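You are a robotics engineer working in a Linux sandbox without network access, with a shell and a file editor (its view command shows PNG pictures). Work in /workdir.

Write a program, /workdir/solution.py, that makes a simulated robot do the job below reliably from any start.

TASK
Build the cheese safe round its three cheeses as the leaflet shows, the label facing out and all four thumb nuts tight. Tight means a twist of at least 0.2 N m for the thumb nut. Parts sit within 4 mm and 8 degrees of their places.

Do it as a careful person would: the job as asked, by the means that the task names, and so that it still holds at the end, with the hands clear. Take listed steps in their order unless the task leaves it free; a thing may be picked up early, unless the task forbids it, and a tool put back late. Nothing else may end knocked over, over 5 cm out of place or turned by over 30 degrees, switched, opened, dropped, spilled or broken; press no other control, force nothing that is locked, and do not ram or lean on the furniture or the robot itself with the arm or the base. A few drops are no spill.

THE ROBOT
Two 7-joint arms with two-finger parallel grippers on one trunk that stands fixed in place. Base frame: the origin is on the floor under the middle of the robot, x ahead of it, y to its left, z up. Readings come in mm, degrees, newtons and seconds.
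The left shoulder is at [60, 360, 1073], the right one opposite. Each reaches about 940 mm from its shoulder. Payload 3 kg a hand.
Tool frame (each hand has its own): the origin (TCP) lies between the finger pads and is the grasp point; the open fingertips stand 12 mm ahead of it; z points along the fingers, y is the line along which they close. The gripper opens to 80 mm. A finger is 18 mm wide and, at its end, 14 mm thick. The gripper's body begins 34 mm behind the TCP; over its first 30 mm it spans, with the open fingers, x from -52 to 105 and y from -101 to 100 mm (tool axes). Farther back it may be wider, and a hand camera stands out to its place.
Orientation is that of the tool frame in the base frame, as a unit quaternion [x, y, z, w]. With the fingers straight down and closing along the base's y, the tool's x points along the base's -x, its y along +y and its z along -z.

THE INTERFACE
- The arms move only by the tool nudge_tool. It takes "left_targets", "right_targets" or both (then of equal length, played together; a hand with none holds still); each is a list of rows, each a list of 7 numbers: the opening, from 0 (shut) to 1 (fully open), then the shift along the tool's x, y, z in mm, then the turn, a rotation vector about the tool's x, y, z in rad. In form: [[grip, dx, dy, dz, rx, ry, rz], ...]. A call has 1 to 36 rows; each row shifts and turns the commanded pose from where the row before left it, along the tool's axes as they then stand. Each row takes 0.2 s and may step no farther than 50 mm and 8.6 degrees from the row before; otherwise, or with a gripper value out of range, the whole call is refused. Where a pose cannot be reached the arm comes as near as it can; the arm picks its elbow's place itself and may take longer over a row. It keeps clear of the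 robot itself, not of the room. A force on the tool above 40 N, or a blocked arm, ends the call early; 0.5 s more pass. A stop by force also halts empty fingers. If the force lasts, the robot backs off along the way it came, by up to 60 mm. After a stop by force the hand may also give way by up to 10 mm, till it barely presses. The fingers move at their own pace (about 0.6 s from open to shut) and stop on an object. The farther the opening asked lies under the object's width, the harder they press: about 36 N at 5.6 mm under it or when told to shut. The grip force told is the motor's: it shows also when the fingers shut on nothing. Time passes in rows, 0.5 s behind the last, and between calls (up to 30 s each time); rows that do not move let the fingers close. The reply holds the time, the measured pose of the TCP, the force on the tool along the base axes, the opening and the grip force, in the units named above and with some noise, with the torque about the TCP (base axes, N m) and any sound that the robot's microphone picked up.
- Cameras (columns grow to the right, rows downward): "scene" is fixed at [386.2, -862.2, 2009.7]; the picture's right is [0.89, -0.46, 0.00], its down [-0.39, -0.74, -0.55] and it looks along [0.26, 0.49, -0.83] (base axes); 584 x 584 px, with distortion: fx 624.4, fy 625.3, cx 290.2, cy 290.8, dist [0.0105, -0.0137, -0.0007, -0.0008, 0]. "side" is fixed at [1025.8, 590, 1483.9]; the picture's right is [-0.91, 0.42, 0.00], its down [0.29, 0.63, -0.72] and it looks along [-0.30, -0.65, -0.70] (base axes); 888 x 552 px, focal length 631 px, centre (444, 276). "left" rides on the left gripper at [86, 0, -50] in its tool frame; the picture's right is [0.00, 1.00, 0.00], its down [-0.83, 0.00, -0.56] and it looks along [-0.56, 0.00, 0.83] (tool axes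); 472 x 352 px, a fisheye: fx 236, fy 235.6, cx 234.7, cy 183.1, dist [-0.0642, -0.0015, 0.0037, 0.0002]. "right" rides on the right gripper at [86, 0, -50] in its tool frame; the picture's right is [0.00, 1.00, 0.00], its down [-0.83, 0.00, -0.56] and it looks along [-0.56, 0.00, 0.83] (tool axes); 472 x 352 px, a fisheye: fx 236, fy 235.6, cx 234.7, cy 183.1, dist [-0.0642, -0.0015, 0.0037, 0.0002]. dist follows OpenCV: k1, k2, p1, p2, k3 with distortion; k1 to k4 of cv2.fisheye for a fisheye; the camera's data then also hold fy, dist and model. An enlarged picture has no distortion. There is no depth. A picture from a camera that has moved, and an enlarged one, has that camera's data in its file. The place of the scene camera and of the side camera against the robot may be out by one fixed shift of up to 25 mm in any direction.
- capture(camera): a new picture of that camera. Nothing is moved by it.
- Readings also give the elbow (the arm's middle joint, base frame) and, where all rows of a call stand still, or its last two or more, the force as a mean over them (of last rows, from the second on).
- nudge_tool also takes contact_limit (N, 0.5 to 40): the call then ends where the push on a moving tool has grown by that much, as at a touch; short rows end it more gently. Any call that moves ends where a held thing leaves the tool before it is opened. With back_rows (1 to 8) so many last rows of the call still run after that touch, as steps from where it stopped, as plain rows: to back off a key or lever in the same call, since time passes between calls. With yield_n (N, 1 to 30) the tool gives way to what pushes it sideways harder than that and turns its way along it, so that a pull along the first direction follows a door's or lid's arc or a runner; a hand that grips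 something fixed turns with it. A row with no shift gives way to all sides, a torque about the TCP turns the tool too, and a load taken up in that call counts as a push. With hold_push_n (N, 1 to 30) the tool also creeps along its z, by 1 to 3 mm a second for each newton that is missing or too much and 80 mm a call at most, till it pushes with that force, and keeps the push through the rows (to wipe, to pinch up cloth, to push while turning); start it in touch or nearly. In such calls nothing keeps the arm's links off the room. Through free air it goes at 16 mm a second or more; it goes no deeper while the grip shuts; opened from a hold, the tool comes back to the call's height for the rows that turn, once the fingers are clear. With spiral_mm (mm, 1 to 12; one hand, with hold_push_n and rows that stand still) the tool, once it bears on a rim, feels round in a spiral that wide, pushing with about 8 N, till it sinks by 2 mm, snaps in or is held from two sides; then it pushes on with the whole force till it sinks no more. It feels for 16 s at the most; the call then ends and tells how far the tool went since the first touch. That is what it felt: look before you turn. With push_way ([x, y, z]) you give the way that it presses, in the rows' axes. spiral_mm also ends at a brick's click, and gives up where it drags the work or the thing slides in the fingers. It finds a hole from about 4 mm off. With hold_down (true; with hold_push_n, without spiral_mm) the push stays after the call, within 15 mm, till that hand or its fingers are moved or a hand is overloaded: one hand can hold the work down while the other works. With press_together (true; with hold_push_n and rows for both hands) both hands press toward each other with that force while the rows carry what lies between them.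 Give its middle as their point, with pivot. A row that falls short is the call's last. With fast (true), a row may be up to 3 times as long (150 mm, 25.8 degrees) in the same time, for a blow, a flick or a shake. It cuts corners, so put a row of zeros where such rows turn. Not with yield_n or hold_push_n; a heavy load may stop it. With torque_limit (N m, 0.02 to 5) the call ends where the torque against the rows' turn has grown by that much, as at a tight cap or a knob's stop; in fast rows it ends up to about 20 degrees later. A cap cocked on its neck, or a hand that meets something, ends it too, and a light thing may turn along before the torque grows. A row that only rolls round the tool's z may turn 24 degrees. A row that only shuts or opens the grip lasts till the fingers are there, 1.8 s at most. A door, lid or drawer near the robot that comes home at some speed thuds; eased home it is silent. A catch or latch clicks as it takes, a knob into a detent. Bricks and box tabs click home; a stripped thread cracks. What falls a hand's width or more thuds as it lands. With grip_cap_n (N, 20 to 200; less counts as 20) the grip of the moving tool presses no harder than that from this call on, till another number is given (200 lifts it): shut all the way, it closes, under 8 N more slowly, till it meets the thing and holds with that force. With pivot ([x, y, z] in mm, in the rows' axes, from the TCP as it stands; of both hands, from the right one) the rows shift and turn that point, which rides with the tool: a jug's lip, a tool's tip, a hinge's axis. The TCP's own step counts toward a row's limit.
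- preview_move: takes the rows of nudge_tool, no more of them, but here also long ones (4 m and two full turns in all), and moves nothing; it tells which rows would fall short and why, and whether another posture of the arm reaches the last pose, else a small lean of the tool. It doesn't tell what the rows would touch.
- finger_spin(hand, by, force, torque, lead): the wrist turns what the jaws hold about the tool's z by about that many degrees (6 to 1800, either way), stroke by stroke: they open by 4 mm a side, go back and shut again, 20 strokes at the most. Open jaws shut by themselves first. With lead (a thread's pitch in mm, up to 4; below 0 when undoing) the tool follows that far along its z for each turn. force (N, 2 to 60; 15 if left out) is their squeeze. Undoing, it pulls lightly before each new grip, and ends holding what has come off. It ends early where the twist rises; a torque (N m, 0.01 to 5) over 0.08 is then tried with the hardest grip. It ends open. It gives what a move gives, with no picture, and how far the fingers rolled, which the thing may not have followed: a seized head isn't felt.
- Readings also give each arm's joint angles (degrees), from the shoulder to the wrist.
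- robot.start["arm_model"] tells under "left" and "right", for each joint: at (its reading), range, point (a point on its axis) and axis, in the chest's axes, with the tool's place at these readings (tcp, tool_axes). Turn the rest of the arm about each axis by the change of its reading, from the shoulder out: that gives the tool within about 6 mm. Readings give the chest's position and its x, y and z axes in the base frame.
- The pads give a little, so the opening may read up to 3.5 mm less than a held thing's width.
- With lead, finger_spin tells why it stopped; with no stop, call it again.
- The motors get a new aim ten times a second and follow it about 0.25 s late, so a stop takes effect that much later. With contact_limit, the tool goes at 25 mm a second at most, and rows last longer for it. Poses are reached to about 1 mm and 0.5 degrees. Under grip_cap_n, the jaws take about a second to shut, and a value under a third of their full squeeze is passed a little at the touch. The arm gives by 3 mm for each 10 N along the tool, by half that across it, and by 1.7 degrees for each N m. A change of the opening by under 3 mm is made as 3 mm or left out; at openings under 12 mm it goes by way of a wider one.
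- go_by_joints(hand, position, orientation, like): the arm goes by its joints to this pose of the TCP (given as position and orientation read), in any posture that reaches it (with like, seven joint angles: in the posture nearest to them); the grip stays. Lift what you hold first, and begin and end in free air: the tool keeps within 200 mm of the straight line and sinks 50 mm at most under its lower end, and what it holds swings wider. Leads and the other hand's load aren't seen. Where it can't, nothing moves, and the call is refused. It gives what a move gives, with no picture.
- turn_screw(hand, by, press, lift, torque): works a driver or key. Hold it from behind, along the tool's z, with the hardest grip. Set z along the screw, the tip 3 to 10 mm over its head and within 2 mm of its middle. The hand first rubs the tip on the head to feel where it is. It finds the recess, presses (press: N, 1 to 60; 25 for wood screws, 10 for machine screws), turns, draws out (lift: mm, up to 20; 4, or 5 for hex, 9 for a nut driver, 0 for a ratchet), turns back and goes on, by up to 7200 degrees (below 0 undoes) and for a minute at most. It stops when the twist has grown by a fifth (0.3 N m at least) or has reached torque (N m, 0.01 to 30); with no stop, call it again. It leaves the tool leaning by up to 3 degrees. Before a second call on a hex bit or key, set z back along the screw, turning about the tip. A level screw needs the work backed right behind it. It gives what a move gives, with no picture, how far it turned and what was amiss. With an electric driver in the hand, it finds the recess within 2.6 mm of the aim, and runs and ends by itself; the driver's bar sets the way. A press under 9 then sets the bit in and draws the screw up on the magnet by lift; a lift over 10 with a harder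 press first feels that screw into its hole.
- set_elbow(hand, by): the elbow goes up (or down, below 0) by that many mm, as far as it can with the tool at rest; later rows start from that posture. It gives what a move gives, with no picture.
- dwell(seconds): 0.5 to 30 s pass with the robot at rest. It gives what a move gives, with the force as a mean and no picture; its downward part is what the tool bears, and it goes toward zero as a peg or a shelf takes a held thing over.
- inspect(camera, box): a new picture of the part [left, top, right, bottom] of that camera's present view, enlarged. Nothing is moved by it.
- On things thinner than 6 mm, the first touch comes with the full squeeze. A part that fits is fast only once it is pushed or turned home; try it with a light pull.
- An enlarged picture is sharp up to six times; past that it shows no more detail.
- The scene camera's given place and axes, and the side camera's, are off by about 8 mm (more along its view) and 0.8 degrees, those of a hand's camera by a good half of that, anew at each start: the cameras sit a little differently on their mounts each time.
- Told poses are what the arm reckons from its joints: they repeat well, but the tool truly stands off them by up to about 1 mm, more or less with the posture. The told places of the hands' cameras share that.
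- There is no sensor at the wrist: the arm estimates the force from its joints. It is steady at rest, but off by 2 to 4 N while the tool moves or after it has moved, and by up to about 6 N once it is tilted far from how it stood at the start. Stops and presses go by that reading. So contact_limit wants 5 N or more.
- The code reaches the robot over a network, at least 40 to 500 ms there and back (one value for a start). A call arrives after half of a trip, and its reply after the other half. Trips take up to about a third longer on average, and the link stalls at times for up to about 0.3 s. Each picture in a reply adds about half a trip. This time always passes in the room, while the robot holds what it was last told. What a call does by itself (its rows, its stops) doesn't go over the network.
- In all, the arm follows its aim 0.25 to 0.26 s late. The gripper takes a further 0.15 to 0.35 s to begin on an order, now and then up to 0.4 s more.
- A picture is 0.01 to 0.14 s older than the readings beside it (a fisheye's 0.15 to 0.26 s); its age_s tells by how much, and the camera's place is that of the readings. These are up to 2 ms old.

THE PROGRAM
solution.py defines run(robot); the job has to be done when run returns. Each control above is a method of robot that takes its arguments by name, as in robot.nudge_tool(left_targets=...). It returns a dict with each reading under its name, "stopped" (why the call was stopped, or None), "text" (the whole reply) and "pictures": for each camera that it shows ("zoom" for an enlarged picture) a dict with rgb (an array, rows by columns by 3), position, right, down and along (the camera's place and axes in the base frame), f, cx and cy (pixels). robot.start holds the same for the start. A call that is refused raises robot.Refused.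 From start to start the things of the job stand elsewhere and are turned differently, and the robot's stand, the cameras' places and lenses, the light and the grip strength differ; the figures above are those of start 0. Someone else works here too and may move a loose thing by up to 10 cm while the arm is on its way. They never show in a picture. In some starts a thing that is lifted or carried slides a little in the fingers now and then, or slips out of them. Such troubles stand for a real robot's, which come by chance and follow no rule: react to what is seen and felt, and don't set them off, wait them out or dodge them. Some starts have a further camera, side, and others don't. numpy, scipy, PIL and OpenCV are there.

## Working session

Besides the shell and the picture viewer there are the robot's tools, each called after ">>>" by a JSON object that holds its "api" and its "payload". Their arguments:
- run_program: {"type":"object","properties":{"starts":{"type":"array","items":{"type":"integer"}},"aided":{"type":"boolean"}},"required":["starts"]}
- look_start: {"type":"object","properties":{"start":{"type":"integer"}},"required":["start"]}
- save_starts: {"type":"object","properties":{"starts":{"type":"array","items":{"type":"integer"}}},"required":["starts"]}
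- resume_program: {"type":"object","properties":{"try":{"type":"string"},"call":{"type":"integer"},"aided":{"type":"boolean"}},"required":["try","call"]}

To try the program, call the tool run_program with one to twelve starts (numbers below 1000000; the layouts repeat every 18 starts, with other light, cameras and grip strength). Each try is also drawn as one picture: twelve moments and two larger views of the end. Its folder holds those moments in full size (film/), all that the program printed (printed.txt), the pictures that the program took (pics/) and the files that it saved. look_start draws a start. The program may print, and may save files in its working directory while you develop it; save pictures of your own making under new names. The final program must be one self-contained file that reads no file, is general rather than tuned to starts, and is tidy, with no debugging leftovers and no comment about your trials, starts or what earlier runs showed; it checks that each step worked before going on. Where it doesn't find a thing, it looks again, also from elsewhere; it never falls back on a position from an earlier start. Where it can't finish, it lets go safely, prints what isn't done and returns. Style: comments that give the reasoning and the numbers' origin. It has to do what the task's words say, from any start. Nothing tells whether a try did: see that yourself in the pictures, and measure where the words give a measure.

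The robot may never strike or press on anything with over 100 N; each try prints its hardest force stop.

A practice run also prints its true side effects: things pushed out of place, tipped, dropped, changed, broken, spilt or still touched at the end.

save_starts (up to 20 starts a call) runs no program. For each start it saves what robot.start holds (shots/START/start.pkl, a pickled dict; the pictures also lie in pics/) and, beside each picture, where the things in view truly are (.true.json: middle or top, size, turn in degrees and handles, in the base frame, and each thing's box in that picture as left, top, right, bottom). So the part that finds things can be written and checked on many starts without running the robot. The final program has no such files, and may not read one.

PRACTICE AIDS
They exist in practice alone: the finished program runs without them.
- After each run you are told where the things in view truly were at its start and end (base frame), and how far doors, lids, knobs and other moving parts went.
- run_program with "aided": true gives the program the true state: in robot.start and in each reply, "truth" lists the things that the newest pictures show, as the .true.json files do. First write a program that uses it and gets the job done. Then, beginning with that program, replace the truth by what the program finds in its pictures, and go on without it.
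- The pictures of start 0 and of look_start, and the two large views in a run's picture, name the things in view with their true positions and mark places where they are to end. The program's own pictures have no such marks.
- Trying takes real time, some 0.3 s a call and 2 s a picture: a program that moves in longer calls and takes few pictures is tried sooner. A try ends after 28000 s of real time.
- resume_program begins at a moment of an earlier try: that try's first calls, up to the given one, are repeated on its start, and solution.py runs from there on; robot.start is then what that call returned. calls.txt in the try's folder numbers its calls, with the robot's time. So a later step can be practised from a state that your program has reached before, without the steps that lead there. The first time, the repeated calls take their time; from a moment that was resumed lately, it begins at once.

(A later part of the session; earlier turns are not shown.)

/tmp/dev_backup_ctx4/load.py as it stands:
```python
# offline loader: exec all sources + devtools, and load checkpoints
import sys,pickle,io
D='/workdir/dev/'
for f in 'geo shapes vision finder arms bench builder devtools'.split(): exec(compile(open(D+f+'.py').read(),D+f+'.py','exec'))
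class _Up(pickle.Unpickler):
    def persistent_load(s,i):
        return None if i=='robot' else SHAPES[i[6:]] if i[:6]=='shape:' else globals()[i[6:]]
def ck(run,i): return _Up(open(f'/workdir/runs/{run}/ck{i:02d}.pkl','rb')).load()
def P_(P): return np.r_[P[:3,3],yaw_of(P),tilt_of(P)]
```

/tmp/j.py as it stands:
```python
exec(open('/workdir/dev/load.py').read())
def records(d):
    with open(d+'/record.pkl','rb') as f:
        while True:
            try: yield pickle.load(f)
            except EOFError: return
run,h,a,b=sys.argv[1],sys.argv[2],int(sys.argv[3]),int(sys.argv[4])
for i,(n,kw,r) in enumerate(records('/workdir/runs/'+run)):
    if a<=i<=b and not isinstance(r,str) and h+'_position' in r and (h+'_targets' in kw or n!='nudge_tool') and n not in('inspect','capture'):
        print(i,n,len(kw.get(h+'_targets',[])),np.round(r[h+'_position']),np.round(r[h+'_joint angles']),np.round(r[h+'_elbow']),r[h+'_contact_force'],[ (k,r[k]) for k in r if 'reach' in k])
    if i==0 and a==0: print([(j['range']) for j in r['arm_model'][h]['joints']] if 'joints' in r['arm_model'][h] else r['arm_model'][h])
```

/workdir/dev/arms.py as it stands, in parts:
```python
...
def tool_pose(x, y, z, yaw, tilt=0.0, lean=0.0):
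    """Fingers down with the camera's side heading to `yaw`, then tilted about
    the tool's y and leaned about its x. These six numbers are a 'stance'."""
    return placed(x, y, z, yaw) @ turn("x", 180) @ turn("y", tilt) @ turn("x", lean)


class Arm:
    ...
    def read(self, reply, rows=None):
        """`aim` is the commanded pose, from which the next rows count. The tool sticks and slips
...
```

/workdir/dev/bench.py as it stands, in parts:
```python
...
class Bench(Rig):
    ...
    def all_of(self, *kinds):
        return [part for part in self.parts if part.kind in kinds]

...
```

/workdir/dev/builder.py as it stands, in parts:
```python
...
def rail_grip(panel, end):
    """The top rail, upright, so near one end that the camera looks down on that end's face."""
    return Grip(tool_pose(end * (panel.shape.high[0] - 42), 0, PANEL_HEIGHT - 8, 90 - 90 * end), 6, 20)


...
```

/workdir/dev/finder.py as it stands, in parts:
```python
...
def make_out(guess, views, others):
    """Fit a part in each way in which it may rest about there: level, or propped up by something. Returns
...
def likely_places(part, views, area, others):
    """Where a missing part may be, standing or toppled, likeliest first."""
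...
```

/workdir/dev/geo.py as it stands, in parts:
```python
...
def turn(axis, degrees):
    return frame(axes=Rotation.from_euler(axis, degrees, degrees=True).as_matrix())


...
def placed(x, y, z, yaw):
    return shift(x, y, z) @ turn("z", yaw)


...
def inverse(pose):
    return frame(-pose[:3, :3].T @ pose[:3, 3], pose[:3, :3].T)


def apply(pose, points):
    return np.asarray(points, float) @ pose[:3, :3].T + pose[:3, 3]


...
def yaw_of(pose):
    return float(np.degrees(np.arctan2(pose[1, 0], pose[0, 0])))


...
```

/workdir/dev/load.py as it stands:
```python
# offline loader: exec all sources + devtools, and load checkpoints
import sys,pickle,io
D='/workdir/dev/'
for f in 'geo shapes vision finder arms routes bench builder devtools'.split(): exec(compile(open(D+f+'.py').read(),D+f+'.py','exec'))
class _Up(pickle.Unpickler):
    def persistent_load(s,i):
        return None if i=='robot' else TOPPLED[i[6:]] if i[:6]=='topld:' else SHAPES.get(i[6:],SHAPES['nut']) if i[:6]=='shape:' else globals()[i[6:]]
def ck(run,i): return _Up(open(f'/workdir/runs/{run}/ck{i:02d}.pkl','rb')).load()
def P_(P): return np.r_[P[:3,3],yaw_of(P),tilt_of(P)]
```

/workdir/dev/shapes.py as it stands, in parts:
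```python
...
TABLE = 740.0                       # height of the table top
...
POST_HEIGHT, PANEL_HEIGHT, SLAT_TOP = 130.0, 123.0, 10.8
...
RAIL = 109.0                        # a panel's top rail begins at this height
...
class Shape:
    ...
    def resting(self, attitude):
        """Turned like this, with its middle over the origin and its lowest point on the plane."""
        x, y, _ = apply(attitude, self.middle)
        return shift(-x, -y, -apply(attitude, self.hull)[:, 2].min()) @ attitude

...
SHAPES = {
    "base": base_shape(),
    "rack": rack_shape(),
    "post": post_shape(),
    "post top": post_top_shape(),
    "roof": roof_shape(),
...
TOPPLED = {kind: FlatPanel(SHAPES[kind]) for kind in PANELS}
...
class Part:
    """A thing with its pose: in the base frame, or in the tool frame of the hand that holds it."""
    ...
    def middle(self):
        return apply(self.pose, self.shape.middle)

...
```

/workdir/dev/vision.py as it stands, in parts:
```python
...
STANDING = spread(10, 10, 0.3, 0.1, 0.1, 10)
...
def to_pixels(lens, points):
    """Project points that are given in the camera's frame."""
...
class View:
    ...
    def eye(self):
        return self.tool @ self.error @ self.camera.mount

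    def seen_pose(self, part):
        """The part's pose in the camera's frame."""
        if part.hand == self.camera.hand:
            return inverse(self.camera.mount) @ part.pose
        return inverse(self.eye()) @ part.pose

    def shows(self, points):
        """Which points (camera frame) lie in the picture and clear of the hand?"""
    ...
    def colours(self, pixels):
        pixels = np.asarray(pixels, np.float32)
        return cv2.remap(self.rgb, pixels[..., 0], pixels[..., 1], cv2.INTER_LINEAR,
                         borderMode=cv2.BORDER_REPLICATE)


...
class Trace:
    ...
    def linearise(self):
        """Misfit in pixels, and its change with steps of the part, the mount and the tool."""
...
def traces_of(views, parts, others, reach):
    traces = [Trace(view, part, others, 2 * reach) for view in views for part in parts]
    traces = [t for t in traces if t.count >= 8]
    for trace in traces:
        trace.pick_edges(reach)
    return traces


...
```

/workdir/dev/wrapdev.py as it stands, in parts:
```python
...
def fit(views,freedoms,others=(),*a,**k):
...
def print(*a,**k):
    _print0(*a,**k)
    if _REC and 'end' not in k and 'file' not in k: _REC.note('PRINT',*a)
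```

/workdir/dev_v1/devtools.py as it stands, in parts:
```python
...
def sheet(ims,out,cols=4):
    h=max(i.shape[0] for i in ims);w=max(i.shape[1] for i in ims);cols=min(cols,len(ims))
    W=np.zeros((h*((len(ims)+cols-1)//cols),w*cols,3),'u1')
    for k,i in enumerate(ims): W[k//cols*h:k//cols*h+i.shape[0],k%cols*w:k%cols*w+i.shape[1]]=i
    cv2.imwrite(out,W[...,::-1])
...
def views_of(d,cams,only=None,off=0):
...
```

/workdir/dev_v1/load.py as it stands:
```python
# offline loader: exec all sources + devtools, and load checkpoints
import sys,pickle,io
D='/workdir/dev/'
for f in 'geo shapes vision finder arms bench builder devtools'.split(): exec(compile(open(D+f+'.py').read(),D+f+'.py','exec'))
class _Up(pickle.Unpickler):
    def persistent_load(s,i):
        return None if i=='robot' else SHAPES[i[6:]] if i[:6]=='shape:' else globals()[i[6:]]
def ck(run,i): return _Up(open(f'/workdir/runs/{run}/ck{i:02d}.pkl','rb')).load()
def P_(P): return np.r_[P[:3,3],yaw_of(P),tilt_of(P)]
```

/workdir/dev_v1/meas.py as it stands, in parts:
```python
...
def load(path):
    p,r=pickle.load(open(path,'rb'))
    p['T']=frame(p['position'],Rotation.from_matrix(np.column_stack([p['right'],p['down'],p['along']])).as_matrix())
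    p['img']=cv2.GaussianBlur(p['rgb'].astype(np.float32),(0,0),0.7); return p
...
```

```bash
cd /workdir; awk '/INJECT nut/{p=1} p' runs/017_start37/log.txt | grep '^\[' | grep -v "make_out wide" | sed 's/{.contact_limit.: \([0-9]*\).0}/CL\1/; s/ M\[[^]]*\]//g; s/  */ /g' | cut -c1-200 | sed -n 60,100p; python3 /tmp/j.py 017_start37 right 325 360
```

```text
[325 629] play r6 [ 753.6 -205.9 779.3 224.61 14.96 -0.18] w23.7 g25.8 F[ 1.8 -1. -0.9] 
[326 629] hold nut sup 0.97 d(tool) [ 0. -0.05 0.45 0. 0. 0. ] at [ -5.58 -0.05 5.87 14.39 -104.41 -11.01]
[327 630] play r1 [ 753.4 -206.5 765.4 224.72 14.96 -0.19] w23.7 g26.0 F[-0.2 -1.6 -0.5] 
[328 632] play r5 [ 753.1 -206.7 760.6 224.2 14.95 -0.12] w23.7 g26.0 F[-2.8 -1.4 4.6] CL7 
[329 634] play r1 [ 753.1 -206.7 760.5 224.2 15.06 -0.17] w37.8 g0.1 F[-1.3 -0.7 0.6] 
[330 635] play r3 [ 762.1 -197.6 807.4 224.2 15.06 -0.17] w37.8 g0.0 F[ 0.6 -0.1 -1.9] 
[332 639] play r13 [ 713. -175.5 1009.6 137.08 -0.4 0.09] w79.8 g0.0 F[-0.1 0.1 -1. ] 
[334 643] play r14 [ 723.5 -252.5 1009.6 237.23 0.1 -0.05] w79.8 g0.1 F[1.3 0.8 0.1] 
[336 647] play r14 [ 796.2 -228.8 1008.6 337.27 0.07 -0.34] w79.8 g0.0 F[ 1.1 -1. -1.1] 
[338 651] play r4 [ 797.4 -230.8 895.1 337.16 -0.14 0.09] w79.8 g0.1 F[ 1.7 0. -0.9] 
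[340 655] play r14 [ 723.2 -254.3 895. 236.97 -0.3 0.16] w79.8 g0.0 F[ 0.6 -0.7 -0.3] 
[342 659] play r14 [ 714.7 -177.6 894.6 136.93 0.3 -0.13] w79.8 g0.0 F[ 1.8 -0.8 -0.8] 
[343 659] make_out close nut sup 0.83 middle [ 751.06 -212.52 752.9 ] yaw -47 tilt 93 up [ 0.12 0.99 -0.04]
[344 666] play r14 [ 755.4 -208.3 810.9 223.33 2.72 0.03] w37.8 g0.0 F[ 0.9 -1.1 -1.1] 
[345 666] fit nut sup 0.89 d [-0.08 0.18 0.03 0.2 1.51 -0.07] at [ 757.51 -206.3 753.45 -45.52 92.52]
[346 667] play r1 [ 755.1 -209.7 791. 225.02 2.3 0.16] w37.8 g0.1 F[ 0.6 -0.4 -0.7] 
[347 670] play r8 [ 753. -210. 759.6 225.02 2.3 0.16] w37.8 g0.2 F[ 0.2 -0.9 -2.7] CL7 
[348 671] play r1 [ 752.9 -210. 759.5 224.56 2.26 0.07] w24.0 g25.7 F[ 0.9 0.1 -1.2] 
[349 672] play r1 [ 753.2 -210.4 774.6 224.56 2.26 0.07] w24.0 g26.4 F[ 1.5 -1.6 -2. ] 
[351 674] play r3 [ 761.9 -207.3 778.6 232.25 4.92 0.14] w24.0 g26.4 F[ 1. -0.3 -0.9] 
[352 674] hold nut sup 1.00 d(tool) [ 0. -0. 0.73 -0. 0. -0. ] at [ -6.11 -0. 6.54 78.64 -68.77 -72.34]
[353 676] play r1 [ 762.2 -207.1 765. 232.25 4.92 0.14] w24.0 g26.0 F[ 0.5 -0.7 0.3] 
[354 677] play r5 [ 762. -207.3 759.9 232.27 4.72 -0.27] w24.0 g26.4 F[-0.9 -1. 3.1] CL7 
[355 679] play r1 [ 762. -207.6 758.5 232.27 4.72 -0.27] w38.1 g0.0 F[-1. -1.1 -1.5] 
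[356 680] play r3 [ 764.9 -204.2 808.2 232.27 4.72 -0.27] w38.1 g0.0 F[-0.6 -1.6 0. ] 
[357 684] play r13 [ 723.5 -175.3 1010.5 137.18 -0.04 0.11] w80.1 g0.1 F[ 1.3 0.3 -1.7] 
[359 688] play r14 [ 733.3 -251.8 1010. 237.23 -0.05 -0.1 ] w80.1 g0.1 F[1.4 0.1 0.2] 
[361 692] play r14 [ 806.7 -229.8 1009.6 337.52 0.04 -0.22] w80.1 g0.0 F[ 1.9 -1. -2.3] 
[363 697] play r4 [ 804.9 -227.5 894.9 337.4 0.04 -0.22] w80.1 g0.2 F[2.7 0.7 0.6] 
[365 701] play r14 [ 731.9 -250.3 895.1 237.13 -0.26 0.01] w80.1 g0.0 F[ 1.3 -1.1 -2.1] 
[367 705] play r14 [ 722.5 -173.6 894.8 137.18 0.3 -0.13] w80.1 g0.1 F[ 0.5 -0.3 -0.5] 
[368 705] make_out close nut sup 0.89 middle [ 758.29 -209.61 753.17] yaw -39 tilt 89 up [-0.02 1. 0.01]
[369 712] play r15 [ 757.3 -210.8 810.5 230.87 -4.05 0.02] w37.5 g0.1 F[ 1.7 -0.8 -0.2] 
[370 712] fit nut sup 1.00 d [-0.06 0.08 0.55 0.01 0.95 0.01] at [ 763.59 -203.02 753.14 -38.2 89.25]
[371 714] play r1 [ 758.5 -209.3 791.8 231.75 -4.21 0.26] w37.5 g0.1 F[ 0.2 -1. -0.4] 
[372 716] play r8 [ 759.6 -208.5 759.6 231.75 -4.15 0.1 ] w37.5 g0.0 F[ 1.2 -1. -1.7] CL7 
[373 718] play r1 [ 759.4 -208.5 759.3 231.75 -4.15 0.1 ] w23.7 g25.9 F[ 1.1 -0.9 -1.9] 
[374 719] play r1 [ 759.2 -208.8 774.4 231.75 -4.05 0.05] w23.7 g26.0 F[ 0.7 -0.2 -1.4] 
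[377 724] play r19 [ 763.9 -199.9 776.1 358.37 50.2 0.51] w23.7 g26.6 F[ 0.1 1.1 -1.8] 
[378 724] hold nut sup 1.00 d(tool) [-0. 0.03 0.14 -0. -0. 0. ] at [ -6.43 0.03 6.78 66.29 -65.26 -72.22]
[379 726] play r1 [ 765.6 -199.1 766.4 359.26 50.46 0.22] w23.7 g26.2 F[-2.2 0.1 -2.6] 
325 nudge_tool 6 [ 754. -206.  779.] [  6.  60.  13.  67. -20.  68. -21.] [ 371. -310. 1160.] [1.8, -1.0, -0.9] []
327 nudge_tool 1 [ 753. -206.  765.] [  6.  62.  13.  66. -20.  67. -21.] [ 373. -309. 1151.] [-0.2, -1.6, -0.5] []
328 nudge_tool 5 [ 753. -207.  761.] [  6.  62.  13.  66. -20.  67. -20.] [ 374. -309. 1148.] [-2.8, -1.4, 4.6] []
329 nudge_tool 1 [ 753. -207.  760.] [  6.  62.  13.  66. -20.  67. -20.] [ 374. -309. 1148.] [-1.3, -0.7, 0.6] []
330 nudge_tool 3 [ 762. -198.  807.] [  7.  60.  13.  63. -19.  72. -21.] [ 369. -304. 1161.] [0.6, -0.1, -1.9] []
332 nudge_tool 13 [ 713. -176. 1010.] [12. 26.  5. 92. -3. 62. 60.] [ 266. -309. 1321.] [-0.1, 0.1, -1.0] []
334 nudge_tool 14 [ 724. -252. 1010.] [ -5.  26.  17.  93.  -8.  62. -43.] [ 269. -354. 1324.] [1.3, 0.8, 0.1] []
336 nudge_tool 14 [ 796. -229. 1009.] [  -9.   45.   30.   66.  -22.   74. -138.] [ 336. -360. 1248.] [1.1, -1.0, -1.1] []
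338 nudge_tool 4 [ 797. -231.  895.] [ -10.   52.   29.   72.  -25.   62. -136.] [ 355. -370. 1214.] [1.7, 0.0, -0.9] []
340 nudge_tool 14 [ 723. -254.  895.] [ -3.  34.  13.  99. -10.  49. -42.] [ 302. -352. 1292.] [0.6, -0.7, -0.3] []
342 nudge_tool 14 [ 715. -178.  895.] [18. 34. -3. 96.  3. 50. 57.] [ 295. -287. 1288.] [1.8, -0.8, -0.8] []
344 nudge_tool 14 [ 755. -208.  811.] [  5.  49.   9.  83. -11.  51. -25.] [ 350. -320. 1217.] [0.9, -1.1, -1.1] []
346 nudge_tool 1 [ 755. -210.  791.] [  5.  51.   9.  83. -12.  48. -26.] [ 355. -321. 1207.] [0.6, -0.4, -0.7] []
347 nudge_tool 8 [ 753. -210.  760.] [  5.  54.   9.  82. -12.  46. -26.] [ 362. -319. 1190.] [0.2, -0.9, -2.7] []
348 nudge_tool 1 [ 753. -210.  760.] [  5.  54.   9.  82. -12.  46. -26.] [ 362. -319. 1190.] [0.9, 0.1, -1.2] []
349 nudge_tool 1 [ 753. -210.  775.] [  5.  53.   9.  83. -12.  47. -26.] [ 359. -320. 1199.] [1.5, -1.6, -2.0] []
351 nudge_tool 3 [ 762. -207.  779.] [  6.  55.   9.  78. -14.  52. -32.] [ 363. -315. 1187.] [1.0, -0.3, -0.9] []
353 nudge_tool 1 [ 762. -207.  765.] [  6.  57.   9.  77. -14.  51. -32.] [ 366. -314. 1179.] [0.5, -0.7, 0.3] []
354 nudge_tool 5 [ 762. -207.  760.] [  6.  57.   9.  77. -14.  51. -32.] [ 367. -315. 1175.] [-0.9, -1.0, 3.1] []
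355 nudge_tool 1 [ 762. -208.  758.] [  6.  57.   9.  77. -14.  51. -32.] [ 367. -315. 1175.] [-1.0, -1.1, -1.5] []
356 nudge_tool 3 [ 765. -204.  808.] [  6.  53.  10.  78. -13.  55. -32.] [ 357. -316. 1201.] [-0.6, -1.6, 0.0] []
357 nudge_tool 13 [ 724. -175. 1010.] [18. 28. -3. 88.  2. 64. 58.] [ 271. -295. 1314.] [1.3, 0.3, -1.7] []
359 nudge_tool 14 [ 733. -252. 1010.] [  1.  27.  10.  90.  -5.  63. -45.] [ 275. -342. 1318.] [1.4, 0.1, 0.2] []
```

```bash
cd /workdir; awk '/INJECT nut/{p=1} p' runs/017_start37/log.txt | grep '^\[' | grep -v "make_out wide" | sed 's/{.contact_limit.: \([0-9]*\).0}/CL\1/; s/ M\[[^]]*\]//g; s/  */ /g' | cut -c1-200 | sed -n 100,150p | grep -n -B6 -A3 -m1 blocked; python3 /tmp/j.py 017_start37 right 379 420 | cut -c1-140 | tail -22; python3 - <<'E'
import pickle,numpy as np
np.set_printoptions(suppress=True,precision=1)
s=pickle.load(open('/workdir/shots/0/start.pkl','rb'))
m=s['arm_model']['right']; print({k:np.round(v,2).tolist() for k,v in m.items()})
E
```

```text
1-[379 726] play r1 [ 765.6 -199.1 766.4 359.26 50.46 0.22] w23.7 g26.2 F[-2.2 0.1 -2.6] 
2:[380 728] stopped nudge_tool stopped in row 6 (right hand): the arm was blocked (forearm on something outside); the commanded pose is now t
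3-[380 728] play r6 [ 769.8 -197.1 767.7 359.34 51.44 0.32] w23.7 g25.9 F[-1.9 0.5 -1.3] CL7 
4-[380 728] PRINT Starting the step again: stopped in row 6 (right hand): the arm was blocked (forearm on something outside); the commanded pose is now the measured one.
5-[381 729] play l2 [ 640.6 470.6 1019.8 179.89 -0.11 0.11] w39.0 g0.1 F[-0.4 2.9 -1. ] r2 [ 769.7 -197.2 767.7 359.34 51.44 0.32] w23.7 g26.2 F[-1.9 0.6 -1.3] 
381 nudge_tool 2 [ 770. -197.  768.] [  18.   53.   -8.   87. -145.   12.  -21.] [ 350. -276. 1198.] [-1.9, 0.6, -1.3] []
384 nudge_tool 2 [ 763. -201.  774.] [  19.   52.  -10.   88. -142.    9.  -22.] [ 346. -275. 1206.] [0.3, -0.1, -1.2] []
386 nudge_tool 1 [ 766. -200.  767.] [  19.   53.   -9.   87. -143.   10.  -22.] [ 349. -276. 1199.] [-0.4, 0.5, 0.3] []
387 nudge_tool 6 [ 768. -199.  768.] [  18.   53.   -8.   87. -144.   11.  -22.] [ 349. -276. 1199.] [-0.5, 0.7, -1.9] []
388 nudge_tool 2 [ 768. -199.  768.] [  18.   53.   -8.   87. -144.   11.  -22.] [ 349. -276. 1199.] [-0.7, 1.1, -1.9] []
391 nudge_tool 2 [ 763. -200.  774.] [  19.   52.   -9.   89. -142.   10.  -22.] [ 346. -274. 1206.] [0.0, -0.8, -1.5] []
393 nudge_tool 1 [ 766. -199.  768.] [  19.   53.   -9.   88. -143.   11.  -22.] [ 349. -275. 1200.] [-0.9, 0.6, -0.8] []
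394 nudge_tool 7 [ 769. -197.  769.] [  19.   53.   -8.   87. -143.   11.  -22.] [ 349. -275. 1199.] [-1.8, 0.0, -1.9] []
395 nudge_tool 2 [ 769. -197.  769.] [  19.   53.   -8.   87. -143.   11.  -22.] [ 349. -275. 1199.] [-1.7, 0.0, -1.9] []
398 nudge_tool 2 [ 763. -200.  773.] [  19.   52.   -9.   88. -142.   10.  -23.] [ 346. -276. 1206.] [-0.2, 1.0, -1.0] []
400 nudge_tool 1 [ 766. -198.  768.] [  19.   53.   -8.   87. -143.   11.  -23.] [ 349. -276. 1199.] [0.5, 0.5, -1.3] []
401 nudge_tool 7 [ 768. -198.  769.] [  18.   53.   -8.   87. -143.   11.  -22.] [ 349. -277. 1200.] [-0.7, -0.3, 0.2] []
402 nudge_tool 2 [ 768. -198.  769.] [  18.   53.   -8.   87. -143.   11.  -22.] [ 349. -277. 1200.] [-0.6, -0.3, 0.2] []
405 nudge_tool 2 [ 763. -201.  773.] [  19.   52.   -9.   88. -142.   10.  -23.] [ 346. -276. 1206.] [0.3, 1.8, -2.1] []
407 nudge_tool 1 [ 765. -200.  769.] [  19.   52.   -9.   88. -142.   10.  -23.] [ 348. -276. 1202.] [-0.8, 1.2, -2.4] []
408 nudge_tool 9 [ 768. -197.  770.] [  18.   52.   -8.   87. -143.   11.  -23.] [ 349. -277. 1201.] [1.1, -0.3, -1.9] []
409 nudge_tool 2 [ 768. -198.  770.] [  18.   52.   -8.   87. -143.   11.  -23.] [ 349. -277. 1201.] [0.0, 0.3, -1.9] []
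412 nudge_tool 2 [ 764. -200.  774.] [  19.   52.   -9.   88. -142.   10.  -24.] [ 346. -276. 1206.] [-0.7, 1.5, -2.0] []
414 nudge_tool 1 [ 763. -200.  769.] [  18.   52.   -9.   88. -142.   10.  -24.] [ 348. -277. 1203.] [0.2, -0.5, -0.5] []
415 nudge_tool 8 [ 769. -198.  770.] [  18.   53.   -8.   87. -143.   11.  -23.] [ 349. -278. 1200.] [-1.0, -0.6, -1.0] []
416 nudge_tool 2 [ 769. -198.  770.] [  18.   52.   -8.   87. -143.   11.  -23.] [ 349. -278. 1200.] [-1.2, -0.4, -1.1] []
419 nudge_tool 2 [ 762. -201.  774.] [  18.   51.   -9.   89. -142.   10.  -24.] [ 346. -277. 1207.] [1.1, 0.8, -3.3] []Traceback (most recent call last):
  File "<stdin>", line 4, in <module>
    return _wrapfunc(a, 'round', decimals=decimals, out=out)
    return _wrapit(obj, method, *args, **kwds)
    result = getattr(arr, method)(*args, **kwds)
numpy._core._exceptions._UFuncOutputCastingError: Cannot cast ufunc 'multiply' output from dtype('float64') to dtype('bool') with casting rule 'same_kind'
```

```bash
cd /workdir; ls runs/017_start30/ov | grep found_long; python3 -c "
import cv2,numpy as np
cv2.imwrite('/tmp/a.png',np.vstack([cv2.imread('runs/017_start30/ov/%s_found_long.jpg'%n) for n in ('1984','2057')]))"
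```

```text
1984_found_long.jpg
2017_found_long.jpg
2023_found_long.jpg
2057_found_long.jpg
```

View /tmp/a.png

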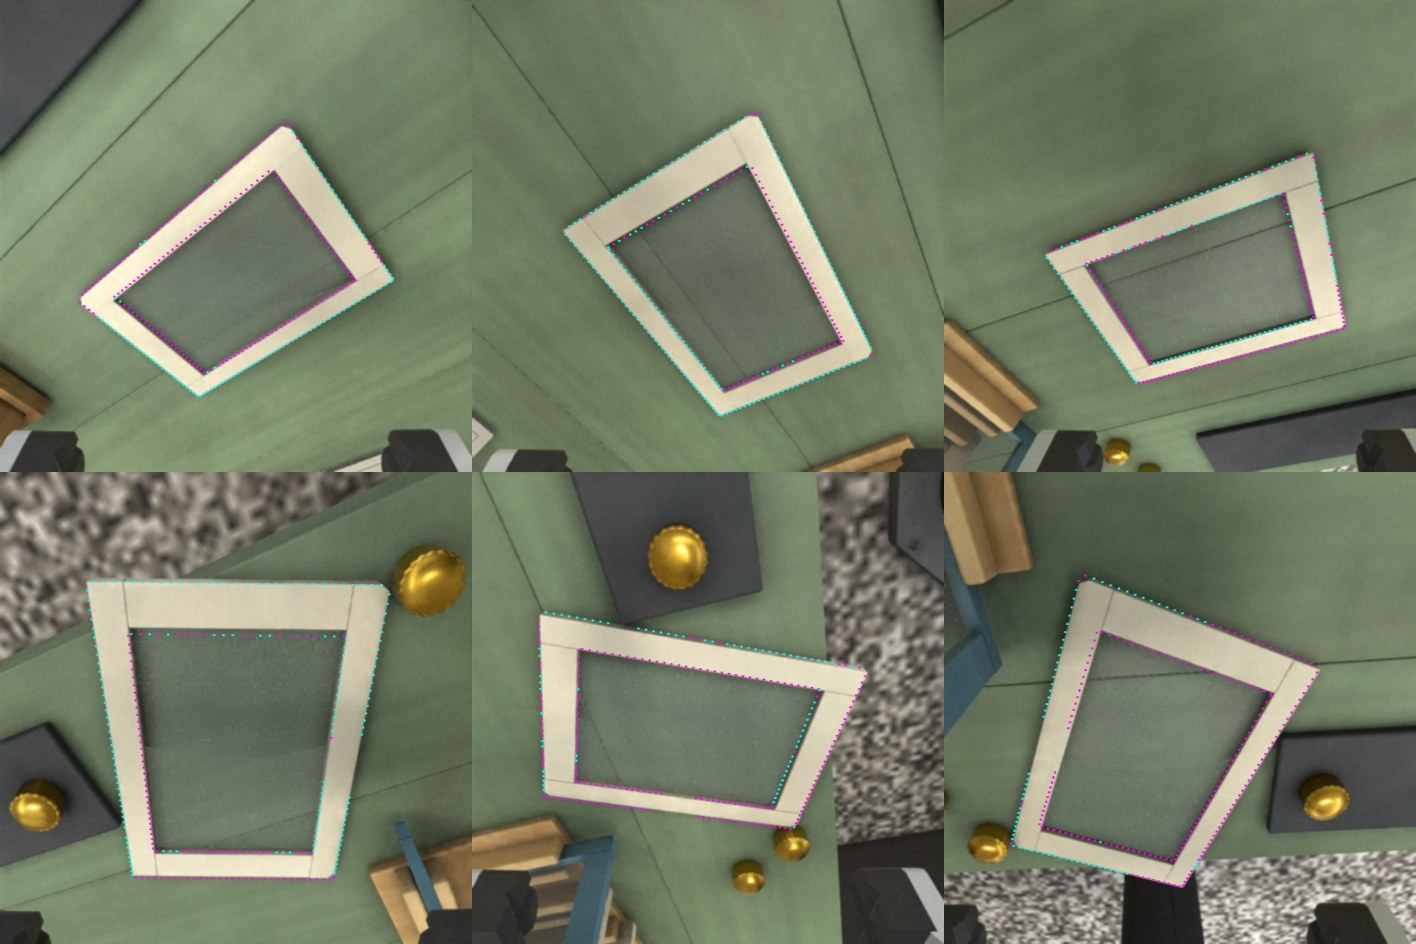

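```bash
cd /workdir; cp -r dev dev_v2
cat > /tmp/tv.py <<'E'
exec(open('/workdir/dev/load.py').read())
class FP2(Shape):
    def __init__(self, standing):
        half = standing.high[0]
        outer = [(-half, 0, 0), (half, 0, 0), (half, 0, PANEL_HEIGHT), (-half, 0, PANEL_HEIGHT)]
        inner = [(20 - half, 0, 14), (20 - half, 0, RAIL), (half - 20, 0, RAIL), (half - 20, 0, 14)]
        super().__init__(standing.boxes, [(ring[i - 1], ring[i]) for ring in (outer, inner) for i in range(4)], spacing=4.0, colour=standing.colour)
    def seen_from(self, eye):
        keep = (np.cross((0, 1, 0), self.directions) * (eye - self.points)).sum(1) < TH * abs(eye[1])
        return self.points[keep] + (0, 3 * np.sign(eye[1]), 0), self.directions[keep]
def corner(views,part):
    half=part.shape.high[0]; out=[]
    for z,dz in ((0,1),(PANEL_HEIGHT,-1)):
        t=[]
        for v in views:
            pose=v.seen_pose(part); y=3*np.sign(inverse(pose)[1,3])
            for s in (-1,1):
                pts=apply(pose,[(s*(half-d),y,z+dz*d) for d in (0.8,4)])
                if v.shows(pts).all():
                    a,b=np.log(v.colours(to_pixels(v.lens,pts)[None])[0]+15); t.append(np.linalg.norm(a-b))
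        out.append(np.round(t,2))
    return out
cases=[('017_start30',12,{1980,1982,1984},'long panel',(802.4,-148.8),90),('017_start30',12,{2013,2015,2017},'long panel',(746.4,-101),114),('017_start30',12,{2053,2055,2057},'long panel',(636,-5.8),156),('017_start30',12,{2046,2047,2049,2051},'long panel',(636,-5.8),156),('017_start30',12,{2019,2021,2023},'long panel',(588,-241),88)]
import re
for run in ('016_start18',):
    for l in open(f'/workdir/runs/{run}/log.txt'):
        m=re.match(r'\[(\d+) .*make_out (close|wide) (\w+ panel) sup (\S+) middle \[\s*(\S+)\s+(\S+).*yaw (\S+) tilt (\d+)',l)
        if m and int(m[8])>60 and float(m[4])>.3: print(l.strip())
cases.append(('016_start18',14,{651,652,653,654,655,656},'short panel',None,None))
C={}
for run,k,calls,kind,xy,yaw in cases:
    b=ck(run,k); cams={a.name:a.camera for a in b.arms}
    V=views_of('/workdir/runs/'+run,cams,calls); views=[V[j] for j in sorted(V)]
    part=b.all_of(kind)[0]; others=[p for p in b.parts if p.kind not in('nut',kind)]
    if xy is None:
        part.pose=tool_pose(657.6,-301.2,939.9,184.7)@inverse(rail_grip(part,1).pose)
        g=next(likely_places(part,views,(part.middle[:2]-170,part.middle[:2]+170),others)); xy,yaw=g.middle[:2],yaw_of(g.pose)
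    for name,TH in (('old',0),('new',0),('new',.15),('new',9)):
        shape=TOPPLED[kind] if name=='old' else FP2(SHAPES[kind])
        g=Part(kind,placed(*(np.array(xy)+(4,-3)),TABLE,yaw+2)@shape.resting(turn('x',90)),shape=shape)
        p,s=make_out(g,views,others); print(run,sorted(V),name,TH,'%.2f'%s,p.middle,P_(p.pose)[3:],corner(views,p) if TH==.15 else '')
E
python3 /tmp/tv.py
```

```text
[525 922]   make_out wide short panel sup 0.83 middle [701.6  148.24 743.6 ] yaw 1 tilt 90 up [ 0.  1. -0.]
[531 938]   make_out close short panel sup 0.68 middle [702.12 148.3  743.63] yaw 1 tilt 90 up [0. 1. 0.]
[554 985]   make_out wide short panel sup 0.81 middle [701.64 148.47 743.67] yaw 1 tilt 90 up [0. 1. 0.]
[560 998]   make_out close short panel sup 0.69 middle [702.26 148.   743.66] yaw 1 tilt 90 up [0. 1. 0.]
[571 1026]   make_out wide short panel sup 0.79 middle [623.31 135.85 743.55] yaw 169 tilt 90 up [-0.  1. -0.]
[577 1041]   make_out close short panel sup 0.66 middle [623.79 135.77 743.57] yaw 169 tilt 90 up [-0.  1.  0.]
[588 1066]   make_out wide short panel sup 0.79 middle [598.75 135.11 743.6 ] yaw 162 tilt 90 up [-0.  1. -0.]
[594 1081]   make_out close short panel sup 0.61 middle [598.71 134.64 743.35] yaw 162 tilt 90 up [-0.  1.  0.]
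017_start30 [1980, 1982, 1984] old 0 0.68 [ 802.42 -148.85  743.43] [90.17 89.91] 
017_start30 [1980, 1982, 1984] new 0 0.81 [ 803.96 -148.69  742.8 ] [90.23 90.25] 
017_start30 [1980, 1982, 1984] new 0.15 0.66 [ 802.66 -149.2   743.66] [90.2  89.95] [array([1.03, 1.46, 1.14, 1.09, 1.03, 0.96], dtype=float32), array([0.37, 0.38, 0.28, 0.36, 0.16, 0.13], dtype=float32)]
017_start30 [1980, 1982, 1984] new 9 0.61 [ 802.35 -149.17  743.76] [90.21 89.84] 
017_start30 [2013, 2015, 2017] old 0 0.62 [ 746.4  -100.95  742.95] [114.46  90.03] 
017_start30 [2013, 2015, 2017] new 0 0.61 [ 746.36 -101.26  743.25] [114.5   89.98] 
017_start30 [2013, 2015, 2017] new 0.15 0.73 [ 745.69 -100.97  743.52] [114.47  89.92] [array([0.47, 0.52, 0.31, 0.56, 0.6 , 0.01], dtype=float32), array([0.78, 0.92, 0.79, 0.75, 0.86, 0.94], dtype=float32)]
017_start30 [2013, 2015, 2017] new 9 0.61 [ 745.95 -100.86  743.67] [114.43  90.02] 
017_start30 [2053, 2055, 2057] old 0 0.70 [635.75  -5.7  743.54] [155.91  89.93] 
017_start30 [2053, 2055, 2057] new 0 0.78 [635.24  -5.4  743.51] [155.9   90.05] 
017_start30 [2053, 2055, 2057] new 0.15 0.72 [635.24  -5.4  743.51] [155.9   90.05] [array([0.69, 0.01, 0.02, 0.17, 0.03, 0.59], dtype=float32), array([0.98, 2.  , 1.2 , 2.22, 1.45, 1.12], dtype=float32)]
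017_start30 [2053, 2055, 2057] new 9 0.65 [635.24  -5.75 743.49] [155.91  90.2 ] 
017_start30 [2047, 2049, 2051] old 0 0.77 [634.25  -6.34 743.91] [155.82  90.04] 
017_start30 [2047, 2049, 2051] new 0 0.86 [633.94  -7.57 743.18] [155.91  89.89] 
017_start30 [2047, 2049, 2051] new 0.15 0.81 [633.68  -7.61 743.52] [155.9   89.85] [array([0.65, 0.52, 0.54, 0.57, 0.59, 1.05], dtype=float32), array([0.58, 0.82, 0.59, 0.49, 0.28, 0.68], dtype=float32)]
017_start30 [2047, 2049, 2051] new 9 0.67 [634.22  -6.39 743.93] [155.95  90.03] 
017_start30 [2019, 2021, 2023] old 0 0.27 [ 588.4  -241.63  750.5 ] [88.11 90.02] 
017_start30 [2019, 2021, 2023] new 0 0.26 [ 582.62 -245.08  764.08] [84.93 90.9 ] 
017_start30 [2019, 2021, 2023] new 0.15 0.33 [ 588.33 -241.71  750.59] [88.12 90.02] [array([0.03, 0.16, 0.75, 0.85, 0.39, 0.06], dtype=float32), array([0.17, 0.11, 0.39, 0.09, 0.45, 0.01], dtype=float32)]
017_start30 [2019, 2021, 2023] new 9 0.22 [ 582.46 -242.99  761.08] [91.59 87.63] 
016_start18 [652, 654, 656] old 0 0.00 [ 702.12 -297.84  743.  ] [-171.68   90.  ] 
016_start18 [652, 654, 656] new 0 0.00 [ 702.12 -297.84  743.  ] [-171.68   90.  ] 
016_start18 [652, 654, 656] new 0.15 0.00 [ 702.12 -297.84  743.  ] [-171.68   90.  ] [array([0.01, 0.15, 0.29, 0.01, 0.17, 0.69], dtype=float32), array([0.01, 0.1 , 0.29, 0.02, 0.02, 0.07], dtype=float32)]
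016_start18 [652, 654, 656] new 9 0.00 [ 702.12 -297.84  743.  ] [-171.68   90.  ] 
```

```bash
cd /workdir; cat > /tmp/tv2.py <<'E'
exec(open('/tmp/tv.py').read().split('cases=')[0])
cases=[('017_start30',12,{1980,1982,1984},'long panel',(802.4,-148.8),90),('017_start30',12,{2013,2015,2017},'long panel',(746.4,-101),114),('017_start30',12,{2053,2055,2057},'long panel',(636,-5.8),156),
('016_start18',13,{527,529,531},'short panel',(702,148.3),1),('016_start18',13,{573,575,577},'short panel',(623.8,135.8),169),('016_start18',13,{590,592,594},'short panel',(598.7,134.6),162)]
ims=[]
for run,k,calls,kind,xy,yaw in cases:
    b=ck(run,k); cams={a.name:a.camera for a in b.arms}
    V=views_of('/workdir/runs/'+run,cams,calls); views=[V[j] for j in sorted(V)]
    others=[p for p in b.parts if p.kind not in('nut',kind)]
    TH=9; shape=FP2(SHAPES[kind]); p=Part(kind,placed(*xy,TABLE,yaw)@shape.resting(turn('x',90)),shape=shape)
    s=fit(views,{p:STANDING},others,6)[p]; print(run,'%.2f'%s,p.middle,corner(views,p))
    half=shape.high[0]
    for t in traces_of(views,[p],others,1.5):
        m=t.linearise()[0]/t.scale; P=t.points; eye=inverse(t.view.seen_pose(p))[:3,3]
        mid=to_pixels(t.view.lens,apply(t.view.seen_pose(p),[(0,3,61.5)])); sg=np.sign(((t.pixels-mid)*t.normals).sum(1)); m=-m*sg  # + = found is outward
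        sel={'o-x':P[:,0]==-half,'o+x':P[:,0]==half,'o0':P[:,2]==0,'oT':P[:,2]==123,'i-x':P[:,0]==20-half,'i+x':P[:,0]==half-20,'i0':P[:,2]==14,'iT':P[:,2]==RAIL}
        print('   eye',eye.round(),' '.join('%s %5.2f'%(k,np.median(m[v])) for k,v in sel.items() if v.sum()>3))
    ims.append(views[1].rgb.clip(0,255).astype('u1'))
sheet(ims,'/tmp/a.png',3)
E
python3 /tmp/tv2.py
```

```text
017_start30 0.61 [ 802.35 -149.17  743.77] [array([1.03, 1.4 , 1.18, 1.16, 0.94, 0.89], dtype=float32), array([0.38, 0.41, 0.23, 0.44, 0.26, 0.41], dtype=float32)]
   eye [ 87. 221. -43.] o-x -0.11 o+x  0.03 o0  0.16 oT  0.13 i-x  0.38 i+x  0.75 i0 -2.00 iT -1.12
   eye [-119.  223.   -4.] o-x  0.05 o+x -0.11 o0  0.04 oT  0.05 i-x  0.82 i+x  0.36 i0 -1.75 iT -1.41
   eye [-52. 201. 162.] o-x  0.08 o+x  0.09 o0 -0.07 oT -0.01 i-x  0.84 i+x  0.60 i0 -0.92 iT -1.28
017_start30 0.60 [ 745.98 -101.18  743.5 ] [array([0.28, 0.37, 0.56, 0.56, 0.45, 0.02], dtype=float32), array([1.31, 1.12, 0.9 , 0.82, 0.78, 0.95], dtype=float32)]
   eye [-85. 201. 169.] o-x  0.07 o+x  0.03 o0 -0.05 oT  1.25 i-x  0.89 i+x  0.52 i0 -1.34 iT -0.83
   eye [-90. 202. -40.] o-x  0.06 o+x  0.01 o0 -0.03 oT  0.09 i-x  0.65 i+x  0.48 i0 -1.94 iT -0.28
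   eye [118. 202. -10.] o-x -0.13 o+x  1.16 o0 -0.02 oT  0.02 i-x  0.22 i+x  0.19 i0 -1.45 iT -0.58
017_start30 0.65 [635.24  -5.75 743.49] [array([0.44, 0.02, 0.22, 0.2 , 0.11, 0.72], dtype=float32), array([0.99, 1.89, 1.09, 1.54, 1.62, 1.14], dtype=float32)]
   eye [138. 200.  58.] o-x  0.02 o+x  0.09 o0 -0.02 oT -0.00 i-x  0.44 i+x  1.13 i0 -1.19 iT -1.17
   eye [-25. 202. -74.] o-x  0.08 o+x  0.22 o0 -0.08 oT -0.05 i-x  0.72 i+x  0.88 i0 -1.19 iT -0.28
   eye [-128.  201.  108.] o-x  0.09 o+x -0.13 o0  0.06 oT  0.04 i-x  1.12 i+x  0.23 i0 -1.15 iT -1.46
016_start18 0.56 [702.17 148.45 743.66] [array([1.02, 1.57, 1.23, 1.43, 0.99, 1.07], dtype=float32), array([0.17, 0.09, 0.12, 0.24, 0.03, 0.33], dtype=float32)]
   eye [129. 217.  29.] o-x  0.01 o+x  0.10 o0  0.05 oT  0.06 i-x  0.65 i+x  1.07 i0 -1.34 iT -0.93
   eye [-55. 218. -60.] o-x  0.17 o+x  0.07 o0  0.88 oT -0.02 i-x  0.98 i+x  0.79 i0 -1.17 iT -0.97
   eye [-111.  197.  137.] o-x  0.35 o+x  0.03 o0 -0.03 oT  0.01 i-x  1.14 i+x  0.56 i0 -0.57 iT -1.50
016_start18 0.56 [623.56 135.66 743.47] [array([0.21, 0.09, 0.23, 0.19, 0.16, 0.17], dtype=float32), array([0.97, 0.85, 1.16, 1.05, 1.62, 0.97], dtype=float32)]
   eye [ 98. 197. -30.] o-x -0.09 o+x  1.84 o0  0.02 oT  0.05 i-x  0.45 i+x  1.54 i0 -1.34 iT -0.39
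   eye [ 73. 197. 174.] o-x  0.12 o+x  0.41 o0 -0.02 oT  1.02 i-x  0.73 i+x  1.13 i0 -1.00 iT -1.04
   eye [-123.  198.  113.] o-x  0.07 o+x -0.03 o0  0.08 oT  0.05 i-x  1.01 i+x  0.57 i0 -0.88 iT -1.43
016_start18 0.58 [598.73 135.03 743.63] [array([0.1 , 0.1 , 0.23, 0.19, 0.05, 0.85], dtype=float32), array([0.63, 1.14, 1.16, 1.29, 1.16, 1.04], dtype=float32)]
   eye [ 88. 198. -40.] o-x  1.04 o+x  0.01 o0  0.05 oT  0.04 i-x  0.12 i+x  0.10 i0 -1.22 iT -0.35
   eye [ 83. 198. 165.] o-x  0.04 o+x  0.06 o0  0.16 oT  0.29 i-x  0.80 i+x  0.86 i0 -0.80 iT -1.72
   eye [-117.  197.  125.] o-x  0.90 o+x -0.25 o0  0.16 oT  0.12 i-x  1.75 i+x  0.08 i0 -0.85 iT -1.56
```

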